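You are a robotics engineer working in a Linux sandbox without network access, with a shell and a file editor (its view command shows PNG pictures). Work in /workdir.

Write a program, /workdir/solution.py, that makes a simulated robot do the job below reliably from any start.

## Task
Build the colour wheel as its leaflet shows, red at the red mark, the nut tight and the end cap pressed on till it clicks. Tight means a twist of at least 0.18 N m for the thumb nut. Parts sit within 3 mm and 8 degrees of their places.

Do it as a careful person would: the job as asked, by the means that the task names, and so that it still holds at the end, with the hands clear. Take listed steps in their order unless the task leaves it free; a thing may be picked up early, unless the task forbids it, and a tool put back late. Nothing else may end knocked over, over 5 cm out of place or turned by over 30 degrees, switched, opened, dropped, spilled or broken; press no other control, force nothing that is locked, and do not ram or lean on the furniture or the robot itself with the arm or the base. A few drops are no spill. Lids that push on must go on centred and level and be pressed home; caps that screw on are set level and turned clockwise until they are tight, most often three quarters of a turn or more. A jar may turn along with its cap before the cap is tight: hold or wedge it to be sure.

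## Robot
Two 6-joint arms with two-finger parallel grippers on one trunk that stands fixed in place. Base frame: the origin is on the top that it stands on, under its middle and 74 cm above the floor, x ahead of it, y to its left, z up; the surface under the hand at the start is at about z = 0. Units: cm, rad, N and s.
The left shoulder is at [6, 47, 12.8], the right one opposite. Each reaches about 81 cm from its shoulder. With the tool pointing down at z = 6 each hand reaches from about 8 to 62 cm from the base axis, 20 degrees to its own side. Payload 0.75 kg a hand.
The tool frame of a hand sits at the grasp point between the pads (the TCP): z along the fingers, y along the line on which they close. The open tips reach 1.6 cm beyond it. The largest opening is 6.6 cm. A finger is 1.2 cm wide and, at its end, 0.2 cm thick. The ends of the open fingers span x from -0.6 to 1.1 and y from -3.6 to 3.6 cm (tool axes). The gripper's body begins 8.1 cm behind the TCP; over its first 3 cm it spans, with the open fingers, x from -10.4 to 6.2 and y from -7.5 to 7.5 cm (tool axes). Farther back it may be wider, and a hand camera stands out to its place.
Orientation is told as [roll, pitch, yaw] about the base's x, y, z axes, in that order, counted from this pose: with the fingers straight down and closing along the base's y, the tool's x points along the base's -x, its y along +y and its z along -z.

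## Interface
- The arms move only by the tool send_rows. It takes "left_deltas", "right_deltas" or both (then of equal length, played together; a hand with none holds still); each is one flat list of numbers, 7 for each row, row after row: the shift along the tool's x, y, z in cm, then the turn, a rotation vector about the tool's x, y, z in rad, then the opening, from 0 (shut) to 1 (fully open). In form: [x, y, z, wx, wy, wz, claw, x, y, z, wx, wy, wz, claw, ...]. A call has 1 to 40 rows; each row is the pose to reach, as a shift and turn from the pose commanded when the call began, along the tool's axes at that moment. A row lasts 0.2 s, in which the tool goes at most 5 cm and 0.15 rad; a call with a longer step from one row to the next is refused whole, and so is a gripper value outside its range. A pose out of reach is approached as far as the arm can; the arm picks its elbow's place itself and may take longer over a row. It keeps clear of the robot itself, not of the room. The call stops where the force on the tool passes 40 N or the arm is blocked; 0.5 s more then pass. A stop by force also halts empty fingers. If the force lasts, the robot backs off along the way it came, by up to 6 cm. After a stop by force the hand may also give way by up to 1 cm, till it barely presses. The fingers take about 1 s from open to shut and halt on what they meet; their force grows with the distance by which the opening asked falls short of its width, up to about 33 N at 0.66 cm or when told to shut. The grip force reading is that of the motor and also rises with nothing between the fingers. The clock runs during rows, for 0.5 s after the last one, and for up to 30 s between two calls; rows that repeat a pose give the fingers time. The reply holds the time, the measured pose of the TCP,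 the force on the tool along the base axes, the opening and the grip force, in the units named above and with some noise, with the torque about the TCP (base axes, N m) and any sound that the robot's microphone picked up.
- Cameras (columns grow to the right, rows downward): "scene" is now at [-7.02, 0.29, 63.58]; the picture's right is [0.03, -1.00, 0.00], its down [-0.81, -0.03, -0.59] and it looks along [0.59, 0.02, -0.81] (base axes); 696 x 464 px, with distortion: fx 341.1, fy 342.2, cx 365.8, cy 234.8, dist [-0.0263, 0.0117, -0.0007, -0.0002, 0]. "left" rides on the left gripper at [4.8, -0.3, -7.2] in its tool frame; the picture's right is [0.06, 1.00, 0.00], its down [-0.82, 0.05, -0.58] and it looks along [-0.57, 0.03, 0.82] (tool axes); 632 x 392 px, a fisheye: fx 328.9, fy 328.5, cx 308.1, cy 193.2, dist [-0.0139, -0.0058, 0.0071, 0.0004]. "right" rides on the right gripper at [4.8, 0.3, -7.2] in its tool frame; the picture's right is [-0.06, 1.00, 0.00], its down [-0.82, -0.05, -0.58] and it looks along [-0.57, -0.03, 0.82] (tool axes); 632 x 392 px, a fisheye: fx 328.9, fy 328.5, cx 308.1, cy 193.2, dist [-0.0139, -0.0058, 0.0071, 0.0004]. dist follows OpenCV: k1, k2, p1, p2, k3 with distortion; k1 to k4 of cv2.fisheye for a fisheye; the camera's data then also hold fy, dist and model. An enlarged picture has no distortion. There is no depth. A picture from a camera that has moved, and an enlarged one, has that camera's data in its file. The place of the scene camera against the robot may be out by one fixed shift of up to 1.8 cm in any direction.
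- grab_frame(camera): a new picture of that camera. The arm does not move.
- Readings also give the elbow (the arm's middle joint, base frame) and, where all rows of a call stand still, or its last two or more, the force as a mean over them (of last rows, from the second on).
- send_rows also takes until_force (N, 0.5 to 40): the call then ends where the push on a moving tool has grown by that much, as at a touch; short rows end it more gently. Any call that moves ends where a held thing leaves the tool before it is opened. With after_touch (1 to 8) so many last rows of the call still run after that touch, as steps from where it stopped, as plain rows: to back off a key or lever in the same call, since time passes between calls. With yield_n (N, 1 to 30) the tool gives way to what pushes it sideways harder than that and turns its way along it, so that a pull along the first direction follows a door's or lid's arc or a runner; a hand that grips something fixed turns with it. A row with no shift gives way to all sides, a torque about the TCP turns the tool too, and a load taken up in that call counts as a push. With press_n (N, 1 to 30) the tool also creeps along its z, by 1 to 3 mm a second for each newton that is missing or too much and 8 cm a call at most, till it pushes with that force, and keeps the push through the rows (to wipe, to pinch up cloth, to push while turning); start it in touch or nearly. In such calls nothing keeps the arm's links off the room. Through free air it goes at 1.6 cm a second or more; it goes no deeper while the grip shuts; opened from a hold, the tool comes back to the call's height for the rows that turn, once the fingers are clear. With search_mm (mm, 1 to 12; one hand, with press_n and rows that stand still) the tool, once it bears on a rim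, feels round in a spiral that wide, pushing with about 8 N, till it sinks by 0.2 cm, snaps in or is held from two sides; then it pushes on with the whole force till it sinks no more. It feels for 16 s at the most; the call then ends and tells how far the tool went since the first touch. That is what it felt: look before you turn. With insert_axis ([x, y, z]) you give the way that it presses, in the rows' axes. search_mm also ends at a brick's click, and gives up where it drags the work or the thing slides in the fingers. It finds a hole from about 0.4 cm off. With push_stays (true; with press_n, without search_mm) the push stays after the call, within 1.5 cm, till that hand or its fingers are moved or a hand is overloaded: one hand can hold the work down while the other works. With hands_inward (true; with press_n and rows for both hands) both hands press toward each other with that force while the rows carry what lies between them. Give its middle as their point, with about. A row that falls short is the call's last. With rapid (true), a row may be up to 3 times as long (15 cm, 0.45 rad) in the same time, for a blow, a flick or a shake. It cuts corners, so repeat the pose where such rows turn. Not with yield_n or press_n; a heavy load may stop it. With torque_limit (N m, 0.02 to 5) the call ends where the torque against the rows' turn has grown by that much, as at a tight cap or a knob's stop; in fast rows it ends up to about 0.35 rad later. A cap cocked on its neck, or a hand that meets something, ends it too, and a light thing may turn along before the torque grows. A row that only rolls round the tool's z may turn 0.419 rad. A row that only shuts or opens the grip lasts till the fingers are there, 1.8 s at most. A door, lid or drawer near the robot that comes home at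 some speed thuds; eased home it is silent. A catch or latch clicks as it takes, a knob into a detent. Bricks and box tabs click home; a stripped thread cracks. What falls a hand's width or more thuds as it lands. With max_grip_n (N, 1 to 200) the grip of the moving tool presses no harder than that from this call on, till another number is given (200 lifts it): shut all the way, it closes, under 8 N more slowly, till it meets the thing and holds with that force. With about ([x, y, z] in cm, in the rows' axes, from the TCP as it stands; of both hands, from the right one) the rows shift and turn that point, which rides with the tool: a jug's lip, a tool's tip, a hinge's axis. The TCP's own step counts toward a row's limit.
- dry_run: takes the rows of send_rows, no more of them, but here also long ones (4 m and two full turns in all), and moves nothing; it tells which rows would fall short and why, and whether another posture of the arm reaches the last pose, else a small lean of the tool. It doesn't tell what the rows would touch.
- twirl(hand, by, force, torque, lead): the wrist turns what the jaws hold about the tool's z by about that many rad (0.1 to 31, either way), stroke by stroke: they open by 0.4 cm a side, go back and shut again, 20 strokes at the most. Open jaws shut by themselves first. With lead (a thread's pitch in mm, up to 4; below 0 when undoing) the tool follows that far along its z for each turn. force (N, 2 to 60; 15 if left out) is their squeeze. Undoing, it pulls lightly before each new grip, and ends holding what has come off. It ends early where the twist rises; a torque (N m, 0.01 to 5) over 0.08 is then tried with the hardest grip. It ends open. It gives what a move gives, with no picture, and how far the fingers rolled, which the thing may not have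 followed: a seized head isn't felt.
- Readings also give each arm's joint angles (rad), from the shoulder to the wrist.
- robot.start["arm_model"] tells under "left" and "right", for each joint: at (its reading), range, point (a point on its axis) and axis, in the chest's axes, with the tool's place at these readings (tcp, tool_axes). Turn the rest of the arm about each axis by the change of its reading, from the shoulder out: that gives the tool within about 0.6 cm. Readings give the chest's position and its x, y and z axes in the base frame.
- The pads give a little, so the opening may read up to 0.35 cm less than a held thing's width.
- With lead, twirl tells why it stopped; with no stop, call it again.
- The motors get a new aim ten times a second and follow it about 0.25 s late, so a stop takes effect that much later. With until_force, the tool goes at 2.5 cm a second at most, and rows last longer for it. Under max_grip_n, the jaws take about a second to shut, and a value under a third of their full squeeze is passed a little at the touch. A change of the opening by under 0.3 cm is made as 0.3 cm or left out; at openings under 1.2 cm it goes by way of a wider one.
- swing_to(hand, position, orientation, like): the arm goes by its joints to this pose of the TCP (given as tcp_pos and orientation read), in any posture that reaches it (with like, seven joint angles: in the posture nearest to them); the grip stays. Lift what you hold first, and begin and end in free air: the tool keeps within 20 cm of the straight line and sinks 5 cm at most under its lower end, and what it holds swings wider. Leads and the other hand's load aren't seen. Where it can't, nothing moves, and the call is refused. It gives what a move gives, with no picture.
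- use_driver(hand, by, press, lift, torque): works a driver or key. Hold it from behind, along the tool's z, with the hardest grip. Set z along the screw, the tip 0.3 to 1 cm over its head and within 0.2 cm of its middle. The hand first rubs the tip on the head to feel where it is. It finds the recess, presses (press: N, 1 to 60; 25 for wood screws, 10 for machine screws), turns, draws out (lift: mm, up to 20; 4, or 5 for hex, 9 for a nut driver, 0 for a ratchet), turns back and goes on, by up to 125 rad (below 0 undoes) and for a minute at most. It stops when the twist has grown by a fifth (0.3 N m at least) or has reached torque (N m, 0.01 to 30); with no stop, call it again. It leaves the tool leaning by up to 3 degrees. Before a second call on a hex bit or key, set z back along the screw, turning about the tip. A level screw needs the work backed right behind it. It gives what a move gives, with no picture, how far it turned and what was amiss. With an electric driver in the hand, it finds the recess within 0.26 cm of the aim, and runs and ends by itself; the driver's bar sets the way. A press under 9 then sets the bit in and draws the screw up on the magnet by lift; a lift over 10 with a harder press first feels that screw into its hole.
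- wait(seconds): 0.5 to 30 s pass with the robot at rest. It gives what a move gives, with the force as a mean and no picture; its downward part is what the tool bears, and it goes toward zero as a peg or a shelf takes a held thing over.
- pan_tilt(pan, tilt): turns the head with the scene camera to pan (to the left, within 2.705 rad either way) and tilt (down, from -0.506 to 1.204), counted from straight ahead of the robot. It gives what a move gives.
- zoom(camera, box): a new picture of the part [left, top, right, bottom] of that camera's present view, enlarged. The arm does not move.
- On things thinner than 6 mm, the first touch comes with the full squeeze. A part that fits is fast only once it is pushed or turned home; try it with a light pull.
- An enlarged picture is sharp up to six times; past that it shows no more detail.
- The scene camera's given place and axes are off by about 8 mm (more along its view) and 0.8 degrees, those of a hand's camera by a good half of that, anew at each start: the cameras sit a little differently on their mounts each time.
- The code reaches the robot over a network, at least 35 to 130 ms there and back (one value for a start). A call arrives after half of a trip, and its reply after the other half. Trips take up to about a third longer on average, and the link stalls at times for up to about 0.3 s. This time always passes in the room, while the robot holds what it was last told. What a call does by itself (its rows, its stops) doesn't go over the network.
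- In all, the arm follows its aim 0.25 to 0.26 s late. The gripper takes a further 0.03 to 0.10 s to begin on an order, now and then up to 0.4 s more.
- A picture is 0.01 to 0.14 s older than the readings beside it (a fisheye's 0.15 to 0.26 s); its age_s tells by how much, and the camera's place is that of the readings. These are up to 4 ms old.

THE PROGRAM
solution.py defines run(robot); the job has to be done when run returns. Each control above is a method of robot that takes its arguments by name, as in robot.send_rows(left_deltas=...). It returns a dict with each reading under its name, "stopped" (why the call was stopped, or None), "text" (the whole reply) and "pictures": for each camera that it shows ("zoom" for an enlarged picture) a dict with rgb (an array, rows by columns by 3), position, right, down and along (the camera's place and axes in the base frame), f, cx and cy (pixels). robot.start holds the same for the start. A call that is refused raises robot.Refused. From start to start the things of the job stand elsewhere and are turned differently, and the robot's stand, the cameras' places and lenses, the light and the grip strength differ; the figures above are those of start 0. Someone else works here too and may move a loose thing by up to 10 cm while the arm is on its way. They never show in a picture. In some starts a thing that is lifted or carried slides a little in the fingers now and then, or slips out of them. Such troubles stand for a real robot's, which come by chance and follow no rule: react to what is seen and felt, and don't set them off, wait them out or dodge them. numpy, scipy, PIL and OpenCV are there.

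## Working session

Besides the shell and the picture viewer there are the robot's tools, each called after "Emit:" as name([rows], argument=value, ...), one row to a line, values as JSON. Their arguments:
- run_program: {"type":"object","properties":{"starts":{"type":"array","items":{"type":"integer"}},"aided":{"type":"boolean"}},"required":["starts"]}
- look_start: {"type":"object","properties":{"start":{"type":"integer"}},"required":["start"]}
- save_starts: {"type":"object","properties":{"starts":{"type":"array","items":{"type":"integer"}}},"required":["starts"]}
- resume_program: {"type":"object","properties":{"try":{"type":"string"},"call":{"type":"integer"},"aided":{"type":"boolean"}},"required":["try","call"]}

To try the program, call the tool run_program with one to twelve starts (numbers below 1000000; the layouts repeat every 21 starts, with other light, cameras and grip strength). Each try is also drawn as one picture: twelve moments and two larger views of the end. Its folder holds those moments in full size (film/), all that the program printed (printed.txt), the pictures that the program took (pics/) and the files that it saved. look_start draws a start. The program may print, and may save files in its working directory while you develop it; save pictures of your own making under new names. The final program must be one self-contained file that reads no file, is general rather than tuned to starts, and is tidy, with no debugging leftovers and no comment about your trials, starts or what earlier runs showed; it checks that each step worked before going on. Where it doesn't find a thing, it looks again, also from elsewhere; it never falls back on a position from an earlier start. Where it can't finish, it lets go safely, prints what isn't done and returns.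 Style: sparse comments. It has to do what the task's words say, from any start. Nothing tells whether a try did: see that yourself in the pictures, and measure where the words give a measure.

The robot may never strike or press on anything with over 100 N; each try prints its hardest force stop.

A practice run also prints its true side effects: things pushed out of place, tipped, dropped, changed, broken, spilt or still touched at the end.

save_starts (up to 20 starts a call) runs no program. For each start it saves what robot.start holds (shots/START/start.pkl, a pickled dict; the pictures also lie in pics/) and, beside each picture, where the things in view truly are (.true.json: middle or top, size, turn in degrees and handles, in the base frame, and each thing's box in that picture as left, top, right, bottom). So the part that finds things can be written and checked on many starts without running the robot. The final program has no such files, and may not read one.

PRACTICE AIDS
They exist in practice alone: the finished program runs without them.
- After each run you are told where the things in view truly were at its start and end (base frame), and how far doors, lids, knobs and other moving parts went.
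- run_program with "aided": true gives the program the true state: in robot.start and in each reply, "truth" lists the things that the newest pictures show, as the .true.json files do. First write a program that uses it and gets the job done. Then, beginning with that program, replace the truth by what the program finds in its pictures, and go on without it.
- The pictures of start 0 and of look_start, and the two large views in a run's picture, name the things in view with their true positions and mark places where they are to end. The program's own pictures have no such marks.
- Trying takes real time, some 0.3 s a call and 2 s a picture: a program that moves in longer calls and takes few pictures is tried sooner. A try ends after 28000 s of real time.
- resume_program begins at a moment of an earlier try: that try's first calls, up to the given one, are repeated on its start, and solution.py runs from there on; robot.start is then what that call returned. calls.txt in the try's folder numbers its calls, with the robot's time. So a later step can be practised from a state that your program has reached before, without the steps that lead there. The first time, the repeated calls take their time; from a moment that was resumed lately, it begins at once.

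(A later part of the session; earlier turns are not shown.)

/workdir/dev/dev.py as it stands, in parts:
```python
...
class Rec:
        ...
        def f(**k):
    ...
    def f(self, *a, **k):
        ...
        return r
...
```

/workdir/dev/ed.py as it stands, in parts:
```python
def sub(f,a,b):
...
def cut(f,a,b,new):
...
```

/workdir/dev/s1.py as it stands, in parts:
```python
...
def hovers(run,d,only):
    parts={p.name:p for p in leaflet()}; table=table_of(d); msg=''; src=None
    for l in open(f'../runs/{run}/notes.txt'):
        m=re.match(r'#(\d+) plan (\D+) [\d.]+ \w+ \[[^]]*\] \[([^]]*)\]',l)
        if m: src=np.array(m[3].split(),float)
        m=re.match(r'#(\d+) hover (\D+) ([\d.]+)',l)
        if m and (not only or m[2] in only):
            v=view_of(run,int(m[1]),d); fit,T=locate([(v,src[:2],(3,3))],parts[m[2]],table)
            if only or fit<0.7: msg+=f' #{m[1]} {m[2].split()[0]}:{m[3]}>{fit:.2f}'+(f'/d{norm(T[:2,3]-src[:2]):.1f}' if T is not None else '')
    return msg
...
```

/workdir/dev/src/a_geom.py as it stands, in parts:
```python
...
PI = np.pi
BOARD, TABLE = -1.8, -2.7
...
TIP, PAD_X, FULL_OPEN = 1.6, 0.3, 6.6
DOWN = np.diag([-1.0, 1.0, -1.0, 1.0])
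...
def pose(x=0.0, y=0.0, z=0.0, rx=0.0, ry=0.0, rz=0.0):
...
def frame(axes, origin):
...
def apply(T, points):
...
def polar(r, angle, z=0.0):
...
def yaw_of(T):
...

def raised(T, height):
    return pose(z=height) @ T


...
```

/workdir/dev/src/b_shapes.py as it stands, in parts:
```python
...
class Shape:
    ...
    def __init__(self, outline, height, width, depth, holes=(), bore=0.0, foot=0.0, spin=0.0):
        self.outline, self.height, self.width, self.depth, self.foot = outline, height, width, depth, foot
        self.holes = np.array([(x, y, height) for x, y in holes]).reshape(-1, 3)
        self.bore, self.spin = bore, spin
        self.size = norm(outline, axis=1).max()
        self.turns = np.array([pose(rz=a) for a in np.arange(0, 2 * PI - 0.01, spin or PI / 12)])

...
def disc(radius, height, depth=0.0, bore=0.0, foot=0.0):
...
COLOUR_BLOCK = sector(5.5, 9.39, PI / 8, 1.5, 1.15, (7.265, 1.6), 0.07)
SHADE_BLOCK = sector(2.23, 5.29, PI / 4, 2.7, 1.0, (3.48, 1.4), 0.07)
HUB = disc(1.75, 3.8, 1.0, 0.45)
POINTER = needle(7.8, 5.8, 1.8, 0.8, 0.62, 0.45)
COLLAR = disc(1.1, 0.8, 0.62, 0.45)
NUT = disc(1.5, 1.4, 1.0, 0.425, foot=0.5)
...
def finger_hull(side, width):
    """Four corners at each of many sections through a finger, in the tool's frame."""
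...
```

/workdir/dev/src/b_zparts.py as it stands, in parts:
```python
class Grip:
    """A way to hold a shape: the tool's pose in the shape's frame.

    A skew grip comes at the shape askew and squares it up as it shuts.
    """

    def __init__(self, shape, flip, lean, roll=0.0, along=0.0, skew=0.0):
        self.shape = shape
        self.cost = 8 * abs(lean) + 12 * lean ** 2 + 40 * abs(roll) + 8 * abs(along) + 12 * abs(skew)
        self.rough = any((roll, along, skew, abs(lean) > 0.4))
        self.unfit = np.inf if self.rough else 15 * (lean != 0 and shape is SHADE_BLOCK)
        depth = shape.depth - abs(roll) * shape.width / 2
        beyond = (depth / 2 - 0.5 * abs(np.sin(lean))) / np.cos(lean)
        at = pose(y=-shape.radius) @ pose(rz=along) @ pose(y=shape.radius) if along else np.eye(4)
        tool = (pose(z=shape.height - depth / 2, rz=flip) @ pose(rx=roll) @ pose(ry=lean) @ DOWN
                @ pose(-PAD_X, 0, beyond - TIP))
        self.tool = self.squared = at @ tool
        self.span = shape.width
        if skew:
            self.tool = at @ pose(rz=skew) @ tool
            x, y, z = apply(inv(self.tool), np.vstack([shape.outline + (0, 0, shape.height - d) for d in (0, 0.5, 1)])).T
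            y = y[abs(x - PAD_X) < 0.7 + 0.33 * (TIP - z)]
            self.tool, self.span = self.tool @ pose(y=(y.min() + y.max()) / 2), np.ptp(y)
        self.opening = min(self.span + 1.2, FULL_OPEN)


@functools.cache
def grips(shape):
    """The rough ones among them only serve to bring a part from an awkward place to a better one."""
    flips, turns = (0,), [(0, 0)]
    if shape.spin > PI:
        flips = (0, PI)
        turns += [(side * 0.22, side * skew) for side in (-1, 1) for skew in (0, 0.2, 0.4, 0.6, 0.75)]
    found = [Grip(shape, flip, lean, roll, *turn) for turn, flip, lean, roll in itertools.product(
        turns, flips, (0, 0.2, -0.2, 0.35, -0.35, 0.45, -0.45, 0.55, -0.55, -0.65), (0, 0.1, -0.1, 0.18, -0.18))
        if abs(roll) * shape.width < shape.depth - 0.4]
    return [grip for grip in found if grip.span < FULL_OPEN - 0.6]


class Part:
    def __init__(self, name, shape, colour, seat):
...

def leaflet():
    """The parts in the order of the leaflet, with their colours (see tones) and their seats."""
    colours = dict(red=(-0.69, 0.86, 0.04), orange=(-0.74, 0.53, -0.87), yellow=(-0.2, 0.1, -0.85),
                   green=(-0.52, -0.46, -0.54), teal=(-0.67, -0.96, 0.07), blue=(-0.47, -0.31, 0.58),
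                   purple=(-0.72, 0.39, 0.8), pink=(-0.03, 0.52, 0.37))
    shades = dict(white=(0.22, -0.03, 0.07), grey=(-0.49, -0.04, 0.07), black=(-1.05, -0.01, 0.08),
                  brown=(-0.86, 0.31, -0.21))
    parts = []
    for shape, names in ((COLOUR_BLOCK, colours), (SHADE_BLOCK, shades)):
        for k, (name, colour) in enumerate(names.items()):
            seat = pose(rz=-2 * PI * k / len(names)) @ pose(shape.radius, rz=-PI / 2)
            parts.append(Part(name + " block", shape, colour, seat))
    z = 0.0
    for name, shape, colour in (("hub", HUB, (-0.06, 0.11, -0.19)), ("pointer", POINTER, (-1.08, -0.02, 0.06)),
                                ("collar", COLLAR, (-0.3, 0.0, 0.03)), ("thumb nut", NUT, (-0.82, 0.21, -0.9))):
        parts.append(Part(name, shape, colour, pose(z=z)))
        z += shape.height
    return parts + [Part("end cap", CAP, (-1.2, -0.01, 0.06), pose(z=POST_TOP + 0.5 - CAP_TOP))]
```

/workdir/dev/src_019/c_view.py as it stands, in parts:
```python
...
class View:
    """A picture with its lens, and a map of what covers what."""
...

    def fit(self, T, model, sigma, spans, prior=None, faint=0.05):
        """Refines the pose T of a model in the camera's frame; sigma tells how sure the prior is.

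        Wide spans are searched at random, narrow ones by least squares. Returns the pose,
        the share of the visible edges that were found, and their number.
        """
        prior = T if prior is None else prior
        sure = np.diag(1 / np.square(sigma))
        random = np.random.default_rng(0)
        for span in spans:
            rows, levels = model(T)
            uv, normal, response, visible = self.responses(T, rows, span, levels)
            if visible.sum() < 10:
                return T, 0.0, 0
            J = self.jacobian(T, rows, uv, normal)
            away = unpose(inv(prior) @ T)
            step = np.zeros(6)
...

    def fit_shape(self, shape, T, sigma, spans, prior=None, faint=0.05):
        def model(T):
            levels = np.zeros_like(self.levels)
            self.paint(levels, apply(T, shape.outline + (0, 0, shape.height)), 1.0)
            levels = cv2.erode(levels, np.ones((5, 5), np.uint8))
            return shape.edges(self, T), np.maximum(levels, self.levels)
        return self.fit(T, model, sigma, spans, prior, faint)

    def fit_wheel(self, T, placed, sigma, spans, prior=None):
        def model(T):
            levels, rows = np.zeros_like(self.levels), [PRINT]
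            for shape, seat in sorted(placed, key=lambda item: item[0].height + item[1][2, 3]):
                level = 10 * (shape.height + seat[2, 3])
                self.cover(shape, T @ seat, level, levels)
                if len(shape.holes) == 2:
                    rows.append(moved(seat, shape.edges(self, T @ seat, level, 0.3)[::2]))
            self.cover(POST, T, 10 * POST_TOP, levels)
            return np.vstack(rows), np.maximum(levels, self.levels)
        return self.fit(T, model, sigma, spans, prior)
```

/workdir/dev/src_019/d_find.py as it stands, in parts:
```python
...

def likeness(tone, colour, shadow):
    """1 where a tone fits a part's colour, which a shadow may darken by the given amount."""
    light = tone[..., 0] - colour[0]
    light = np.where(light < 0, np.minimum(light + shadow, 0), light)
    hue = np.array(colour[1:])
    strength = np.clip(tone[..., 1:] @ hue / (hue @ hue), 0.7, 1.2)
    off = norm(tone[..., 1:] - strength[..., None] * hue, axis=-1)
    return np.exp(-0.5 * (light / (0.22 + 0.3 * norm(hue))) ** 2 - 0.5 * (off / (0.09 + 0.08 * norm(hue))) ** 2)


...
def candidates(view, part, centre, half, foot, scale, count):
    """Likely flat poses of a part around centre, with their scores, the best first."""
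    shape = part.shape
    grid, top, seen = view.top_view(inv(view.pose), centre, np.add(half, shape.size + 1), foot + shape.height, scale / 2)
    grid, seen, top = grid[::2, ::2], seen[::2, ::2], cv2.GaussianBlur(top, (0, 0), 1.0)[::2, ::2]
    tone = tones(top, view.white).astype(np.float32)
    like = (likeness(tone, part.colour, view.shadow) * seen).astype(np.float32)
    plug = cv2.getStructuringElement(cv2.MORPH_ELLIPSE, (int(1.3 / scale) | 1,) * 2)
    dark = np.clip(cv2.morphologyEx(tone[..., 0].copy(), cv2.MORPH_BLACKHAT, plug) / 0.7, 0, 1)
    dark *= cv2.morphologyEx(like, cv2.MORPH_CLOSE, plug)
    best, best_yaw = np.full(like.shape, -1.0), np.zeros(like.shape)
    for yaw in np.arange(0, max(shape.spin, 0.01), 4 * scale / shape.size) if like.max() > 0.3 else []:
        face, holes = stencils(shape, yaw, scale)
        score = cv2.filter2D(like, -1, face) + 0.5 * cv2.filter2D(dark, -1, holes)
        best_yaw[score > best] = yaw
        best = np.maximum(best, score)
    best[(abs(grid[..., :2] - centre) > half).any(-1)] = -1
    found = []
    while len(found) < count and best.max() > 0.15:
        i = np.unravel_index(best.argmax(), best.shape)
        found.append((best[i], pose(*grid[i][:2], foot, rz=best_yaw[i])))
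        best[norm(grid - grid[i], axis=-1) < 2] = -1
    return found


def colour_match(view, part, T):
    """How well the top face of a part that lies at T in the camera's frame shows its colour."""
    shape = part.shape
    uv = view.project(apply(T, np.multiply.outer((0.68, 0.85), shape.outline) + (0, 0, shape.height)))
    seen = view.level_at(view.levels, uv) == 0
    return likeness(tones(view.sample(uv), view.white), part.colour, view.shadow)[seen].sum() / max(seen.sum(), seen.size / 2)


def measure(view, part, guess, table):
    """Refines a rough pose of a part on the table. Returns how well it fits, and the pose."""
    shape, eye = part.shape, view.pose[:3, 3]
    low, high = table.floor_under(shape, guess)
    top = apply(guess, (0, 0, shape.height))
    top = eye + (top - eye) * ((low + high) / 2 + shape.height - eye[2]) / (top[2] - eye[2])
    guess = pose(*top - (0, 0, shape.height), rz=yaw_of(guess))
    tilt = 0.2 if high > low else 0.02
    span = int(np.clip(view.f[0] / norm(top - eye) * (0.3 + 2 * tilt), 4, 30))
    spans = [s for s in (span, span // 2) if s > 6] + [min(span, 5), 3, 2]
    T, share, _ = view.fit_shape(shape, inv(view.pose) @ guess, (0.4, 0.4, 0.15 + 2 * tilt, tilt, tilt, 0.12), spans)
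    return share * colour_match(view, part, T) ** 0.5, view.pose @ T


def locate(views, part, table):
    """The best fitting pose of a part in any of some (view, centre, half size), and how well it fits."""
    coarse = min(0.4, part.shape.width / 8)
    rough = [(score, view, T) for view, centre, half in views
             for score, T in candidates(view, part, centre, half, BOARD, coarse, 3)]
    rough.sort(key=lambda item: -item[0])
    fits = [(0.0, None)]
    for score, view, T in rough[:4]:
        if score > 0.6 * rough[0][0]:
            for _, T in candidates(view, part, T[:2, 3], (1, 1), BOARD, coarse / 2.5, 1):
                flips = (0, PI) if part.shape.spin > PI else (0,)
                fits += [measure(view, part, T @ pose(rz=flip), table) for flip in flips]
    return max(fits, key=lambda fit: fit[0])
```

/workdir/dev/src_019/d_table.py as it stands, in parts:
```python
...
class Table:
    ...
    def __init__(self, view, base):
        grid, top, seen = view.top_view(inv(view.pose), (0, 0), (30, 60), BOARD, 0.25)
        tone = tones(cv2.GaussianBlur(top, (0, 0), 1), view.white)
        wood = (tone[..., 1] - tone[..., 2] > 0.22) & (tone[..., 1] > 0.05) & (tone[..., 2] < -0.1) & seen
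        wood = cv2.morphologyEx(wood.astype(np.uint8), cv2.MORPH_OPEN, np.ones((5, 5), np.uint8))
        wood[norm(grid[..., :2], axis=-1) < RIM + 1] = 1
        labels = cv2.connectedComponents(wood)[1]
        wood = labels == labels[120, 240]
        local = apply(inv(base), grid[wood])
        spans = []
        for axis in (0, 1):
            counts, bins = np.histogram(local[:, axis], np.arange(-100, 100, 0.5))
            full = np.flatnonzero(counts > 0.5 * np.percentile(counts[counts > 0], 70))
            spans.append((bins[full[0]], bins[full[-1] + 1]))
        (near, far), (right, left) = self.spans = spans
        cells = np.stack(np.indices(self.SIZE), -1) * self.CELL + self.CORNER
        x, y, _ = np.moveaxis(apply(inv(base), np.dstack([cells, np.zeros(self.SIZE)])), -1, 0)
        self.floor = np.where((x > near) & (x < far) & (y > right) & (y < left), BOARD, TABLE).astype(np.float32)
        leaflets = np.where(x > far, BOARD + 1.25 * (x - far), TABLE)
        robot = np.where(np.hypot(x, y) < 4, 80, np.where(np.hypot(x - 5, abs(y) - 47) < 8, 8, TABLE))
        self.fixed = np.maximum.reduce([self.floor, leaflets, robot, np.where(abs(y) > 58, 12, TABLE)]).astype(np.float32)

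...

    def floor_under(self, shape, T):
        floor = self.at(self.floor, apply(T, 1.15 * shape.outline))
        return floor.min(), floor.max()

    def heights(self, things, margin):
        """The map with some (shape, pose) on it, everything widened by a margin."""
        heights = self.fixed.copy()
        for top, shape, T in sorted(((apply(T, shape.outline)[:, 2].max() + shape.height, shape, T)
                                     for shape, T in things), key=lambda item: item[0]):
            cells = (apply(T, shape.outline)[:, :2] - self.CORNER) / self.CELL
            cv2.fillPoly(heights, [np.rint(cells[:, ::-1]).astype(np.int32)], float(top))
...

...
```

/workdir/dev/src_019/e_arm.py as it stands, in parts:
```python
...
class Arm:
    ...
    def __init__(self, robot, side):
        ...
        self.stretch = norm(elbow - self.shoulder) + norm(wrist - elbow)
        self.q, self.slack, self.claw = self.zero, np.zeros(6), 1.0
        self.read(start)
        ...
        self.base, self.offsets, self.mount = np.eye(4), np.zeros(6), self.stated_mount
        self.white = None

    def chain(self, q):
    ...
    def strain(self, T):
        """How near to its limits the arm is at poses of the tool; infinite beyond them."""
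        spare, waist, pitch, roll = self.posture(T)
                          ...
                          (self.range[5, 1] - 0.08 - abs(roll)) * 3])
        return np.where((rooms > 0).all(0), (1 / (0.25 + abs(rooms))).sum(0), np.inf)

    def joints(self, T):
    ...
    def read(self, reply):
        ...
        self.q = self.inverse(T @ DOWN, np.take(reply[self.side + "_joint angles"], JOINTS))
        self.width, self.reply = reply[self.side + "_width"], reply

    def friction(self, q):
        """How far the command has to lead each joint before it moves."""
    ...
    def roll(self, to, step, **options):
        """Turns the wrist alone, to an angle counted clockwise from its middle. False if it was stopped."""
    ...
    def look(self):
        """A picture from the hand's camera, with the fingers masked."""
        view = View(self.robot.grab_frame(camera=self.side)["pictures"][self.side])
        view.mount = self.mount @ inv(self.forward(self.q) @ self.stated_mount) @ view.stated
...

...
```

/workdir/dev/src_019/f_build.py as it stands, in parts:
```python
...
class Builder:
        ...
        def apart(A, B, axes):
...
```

View /tmp/a.png

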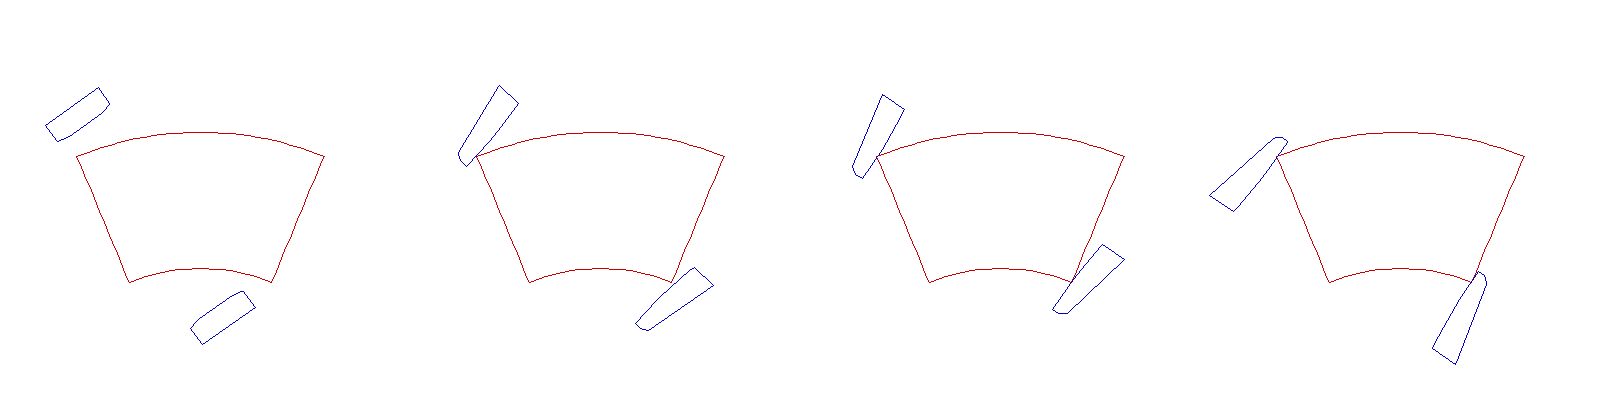

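```bash
cd /workdir/dev; export OMP_NUM_THREADS=1 OPENBLAS_NUM_THREADS=1; cat > e.py <<'E'
from ed import *
cut('b_zparts.py','class Grip','def leaflet','''class Grip:
    """A way to hold a shape: the tool's pose in the shape's frame.

    The rough ones only serve to bring a part from an awkward place to a better one.
    """

    def __init__(self, shape, flip, lean, roll, along):
        self.shape, self.opening = shape, shape.width + 1.2
        self.cost = lean_cost(lean) + 40 * abs(roll) + 8 * abs(along)
        self.rough = any((roll, along, abs(lean) > 0.4))
        self.unfit = 15 * (lean != 0 and shape is SHADE_BLOCK)
        depth = shape.depth - abs(roll) * shape.width / 2
        beyond = (depth / 2 - 0.5 * abs(np.sin(lean))) / np.cos(lean)
        at = pose(y=-shape.radius) @ pose(rz=along) @ pose(y=shape.radius) if along else np.eye(4)
        self.tool = (at @ pose(z=shape.height - depth / 2, rz=flip) @ pose(rx=roll) @ pose(ry=lean) @ DOWN
                     @ pose(-PAD_X, 0, beyond - TIP))


class Push:
    """A way to turn a block with the shut fingertips: where the tool begins and ends, and what becomes of the block."""
    GAP, STROKE, GYRATION = 0.6, 2.5, 2.0

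    def __init__(self, shape, point, inward, flip, lean):
        self.shape, self.opening, self.cost = shape, 0.0, lean_cost(lean)
        tool = pose(rz=flip) @ pose(ry=lean) @ DOWN
        finger = apply(tool, np.linspace(*finger_hull(1, 0)[[0, 11]], 60).reshape(-1, 3))
        lift = 0.4 - finger[:, 2].min()
        front = finger[finger[:, 2] + lift < shape.height, 0].max()
        self.tool = pose(*point, rz=np.arctan2(inward[1], inward[0])) @ pose(-front - self.GAP, 0, lift) @ tool
        self.shift = pose(*inward * (self.GAP + self.STROKE))
        lever = np.cross(point, inward)[2]
        share = self.STROKE / (lever ** 2 + self.GYRATION ** 2)
        self.result = pose(*inward * share * self.GYRATION ** 2, rz=share * lever)


def lean_cost(lean):
    return 8 * abs(lean) + 12 * lean ** 2


@functools.cache
def grips(shape):
    flips = (0, PI) if shape.spin > PI else (0,)
    alongs = (0, 0.22, -0.22) if shape is COLOUR_BLOCK else (0,)
    rolls = [roll for roll in (0, 0.1, -0.1, 0.18, -0.18) if abs(roll) * shape.width < shape.depth - 0.4]
    return [Grip(shape, *how) for how in itertools.product(flips, LEANS, rolls, alongs)]


@functools.cache
def pushes(shape):
    chord = np.roll(shape.outline, -1, 0) - shape.outline
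    inward = np.cross((0, 0, 1), chord / norm(chord, axis=1, keepdims=True))
    corners = np.flatnonzero((inward * np.roll(inward, 1, 0)).sum(1) < 0.8)
    return [Push(shape, shape.outline[i], inward[i], flip, lean)
            for i in np.r_[corners + 2, corners - 2] for flip in (0, PI) for lean in LEANS]


class Part:
    def __init__(self, name, shape, colour, seat):
        self.name, self.shape, self.colour, self.seat = name, shape, colour, seat
        self.top = seat[2, 3] + shape.height
        self.lies = None


''')
sub('b_zparts.py','class Grip','''# ---------------------------------------------------------------- parts and grips

LEANS = (0, 0.2, -0.2, 0.35, -0.35, 0.45, -0.45, -0.55, -0.62)


class Grip''')
sub('b_zparts.py','("hub", HUB, (-0.06, 0.11, -0.19))','("hub", HUB, (-0.2, 0.15, -0.24))')
sub('b_shapes.py','''        self.bore, self.spin = bore, spin
''','''        self.bore, self.spin, self.faint = bore, spin, 0.05
''')
sub('b_shapes.py','HUB = disc(1.75, 3.8, 1.0, 0.45)\n','HUB = disc(1.75, 3.8, 1.0, 0.45)\nHUB.faint = 0.025\n')
sub('c_view.py','def fit_shape(self, shape, T, sigma, spans, prior=None, faint=0.05):','def fit_shape(self, shape, T, sigma, spans):')
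sub('c_view.py','return self.fit(T, model, sigma, spans, prior, faint)','return self.fit(T, model, sigma, spans, shape.faint)')
sub('c_view.py','def fit_wheel(self, T, placed, sigma, spans, prior=None):','def fit_wheel(self, T, placed, sigma, spans):')
sub('c_view.py','return self.fit(T, model, sigma, spans, prior)','return self.fit(T, model, sigma, spans)')
sub('c_view.py','def fit(self, T, model, sigma, spans, prior=None, faint=0.05):','def fit(self, T, model, sigma, spans, faint=0.05):')
sub('c_view.py','sigma tells how sure the prior is','sigma tells how far off it may be')
sub('c_view.py','''        prior = T if prior is None else prior
        sure = np.diag(1 / np.square(sigma))
''','''        prior, sure = T, np.diag(1 / np.square(sigma))
''')
sub('e_arm.py','''        view = View(self.robot.grab_frame(camera=self.side)''','''        time.sleep(0.3)  # the picture is older than the readings
        view = View(self.robot.grab_frame(camera=self.side)''')
sub('e_arm.py','''        self.white = None
''','''        self.white, self.setbacks, self.sounds = None, [], 0
''')
sub('e_arm.py','''        self.width, self.reply = reply[self.side + "_width"], reply
''','''        self.width, self.reply = reply[self.side + "_width"], reply
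        self.snapped |= any(sound in str(reply.get("heard")) for sound in ("snap", "click"))
''')
sub('e_arm.py','self.white, self.setbacks, self.sounds = None, [], 0','self.white, self.setbacks = None, []')
sub('e_arm.py','self.q, self.slack, self.claw = self.zero, np.zeros(6), 1.0','self.q, self.slack, self.claw, self.snapped = self.zero, np.zeros(6), 1.0, False')
sub('e_arm.py','''        """How near to its limits the arm is at poses of the tool; infinite beyond them."""''','''        """How near the arm is to its limits, and to poses where it has failed; infinite beyond its limits."""''')
sub('e_arm.py','''        return np.where((rooms > 0).all(0), (1 / (0.25 + abs(rooms))).sum(0), np.inf)
''','''        strain = np.where((rooms > 0).all(0), (1 / (0.25 + abs(rooms))).sum(0), np.inf)
        return strain + sum(weight * np.maximum(0, 1 - apart(T, failed) / 2) for failed, weight in self.setbacks)
''')
sub('a_geom.py','def raised(','''def apart(A, B, axes=3):
    """How far poses are apart, with their turn counted as a length."""
    return norm((A - B)[..., :axes, 3], axis=-1) + 4 * norm((A - B)[..., :3, :3], axis=(-2, -1))


def raised(''')
# table
sub('d_table.py','self.floor = np.where((x > near) & (x < far) & (y > right) & (y < left), BOARD, TABLE).astype(np.float32)','self.floor = self.surface = np.where((x > near) & (y > right) & (y < left), BOARD, TABLE).astype(np.float32)')
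cut('d_table.py','    def floor_under','        for top, shape','''    def support(self, shape, T):
        """The lowest and the highest at which a shape may rest there."""
        under = self.at(self.surface, apply(T, 1.15 * shape.outline))
        core = self.at(self.surface, apply(T, polar(min(shape.size, 1.2), np.arange(8) * PI / 4)))
        if under.max() > BOARD + 0.1:
            return min(under.min(), 0.0), under.max()
        return core.min() if core.min() == under.max() else under.min(), under.max()

    def heights(self, things, margin, ground=None):
        """The map with some (shape, pose) on it, everything widened by a margin."""
        heights = (self.fixed if ground is None else ground).copy()
''')
cut('d_find.py','def likeness','    light = tone','''def likeness(tone, part, shadow):
    """1 where a tone fits a part's colour, which a shadow may darken by the given amount."""
    colour, leeway = part.colour, 2 if part.shape is HUB else 1
''')
sub('d_find.py','return np.exp(-0.5 * (light / (0.22 + 0.3 * norm(hue))) ** 2 - 0.5 * (off / (0.09 + 0.08 * norm(hue))) ** 2)',
 'return np.exp(-0.5 * ((light / (0.22 + 0.3 * norm(hue))) ** 2 + (off / (0.09 + 0.08 * norm(hue))) ** 2) / leeway ** 2)')
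sub('d_find.py','likeness(tone, part.colour, view.shadow)','likeness(tone, part, view.shadow)')
sub('d_find.py','view.white), part.colour, view.shadow)','view.white), part, view.shadow)')
sub('d_find.py','''        score = cv2.filter2D(like, -1, face) + 0.5 * cv2.filter2D(dark, -1, holes)
''','''        score = by_face * cv2.filter2D(like, -1, face) + by_holes * cv2.filter2D(dark, -1, holes)
''')
sub('d_find.py','''    best, best_yaw = np.full''','''    by_face, by_holes = (0.1, 1.0) if shape is HUB else (1.0, 0.5)  # the hub has the colour of the board
    best, best_yaw = np.full''')
cut('d_find.py','def measure',None,'''def measure(view, part, guess, table):
    """Refines a rough pose of a part. Returns how well it fits, and the pose."""
    shape, eye = part.shape, view.pose[:3, 3]
    low, high = table.support(shape, guess)
    tilt, fits = 0.2 if high > low else 0.02, []
    for foot in np.linspace(low, high, 2 * max(1, round(high - low)) + 1)[1::2]:
        top = apply(guess, (0, 0, shape.height))
        top = eye + (top - eye) * (foot + shape.height - eye[2]) / (top[2] - eye[2])
        span = int(np.clip(view.f[0] / norm(top - eye) * (0.3 + 2 * tilt), 4, 30))
        spans = [s for s in (span, span // 2) if s > 6] + [min(span, 5), 3, 2]
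        T, share, _ = view.fit_shape(shape, inv(view.pose) @ pose(*top - (0, 0, shape.height), rz=yaw_of(guess)),
                                     (0.4, 0.4, 0.1 + 2 * tilt, tilt, tilt, 0.12), spans)
        fits.append((share * colour_match(view, part, T) ** 0.5, view.pose @ T))
    return max(fits, key=lambda fit: fit[0])


def locate(views, part, table):
    """The best fitting pose of a part in any of some (view, centre, half size, height), and how well it fits."""
    coarse = min(0.4, part.shape.width / 8)
    rough = [(score, view, T) for view, centre, half, foot in views
             for score, T in candidates(view, part, centre, half, foot, coarse, 3)]
    rough.sort(key=lambda item: -item[0])
    fits = [(0.0, None)]
    for score, view, T in rough[:4]:
        if score > 0.6 * rough[0][0]:
            for _, T in candidates(view, part, T[:2, 3], (1, 1), T[2, 3], coarse / 2.5, 1):
                flips = (0, PI) if part.shape.spin > PI else (0,)
                fits += [measure(view, part, T @ pose(rz=flip), table) for flip in flips]
    return max(fits, key=lambda fit: fit[0])
''')
E
python e.py
sed -i 's/locate(\[(v,src\[:2\],(3,3))\]/locate([(v,src[:2],(3,3),BOARD)]/' s1.py
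sed -i 's/^    t=Table.__new__(Table); t.__dict__.update(d\[.table.\]); return t/    t=Table.__new__(Table); t.__dict__.update(d["table"]); t.surface=t.floor; return t/' lib.py; tail -2 lib.py
```

```text
def table_of(d):
    t=Table.__new__(Table); t.__dict__.update(d["table"]); t.surface=t.floor; return t
```

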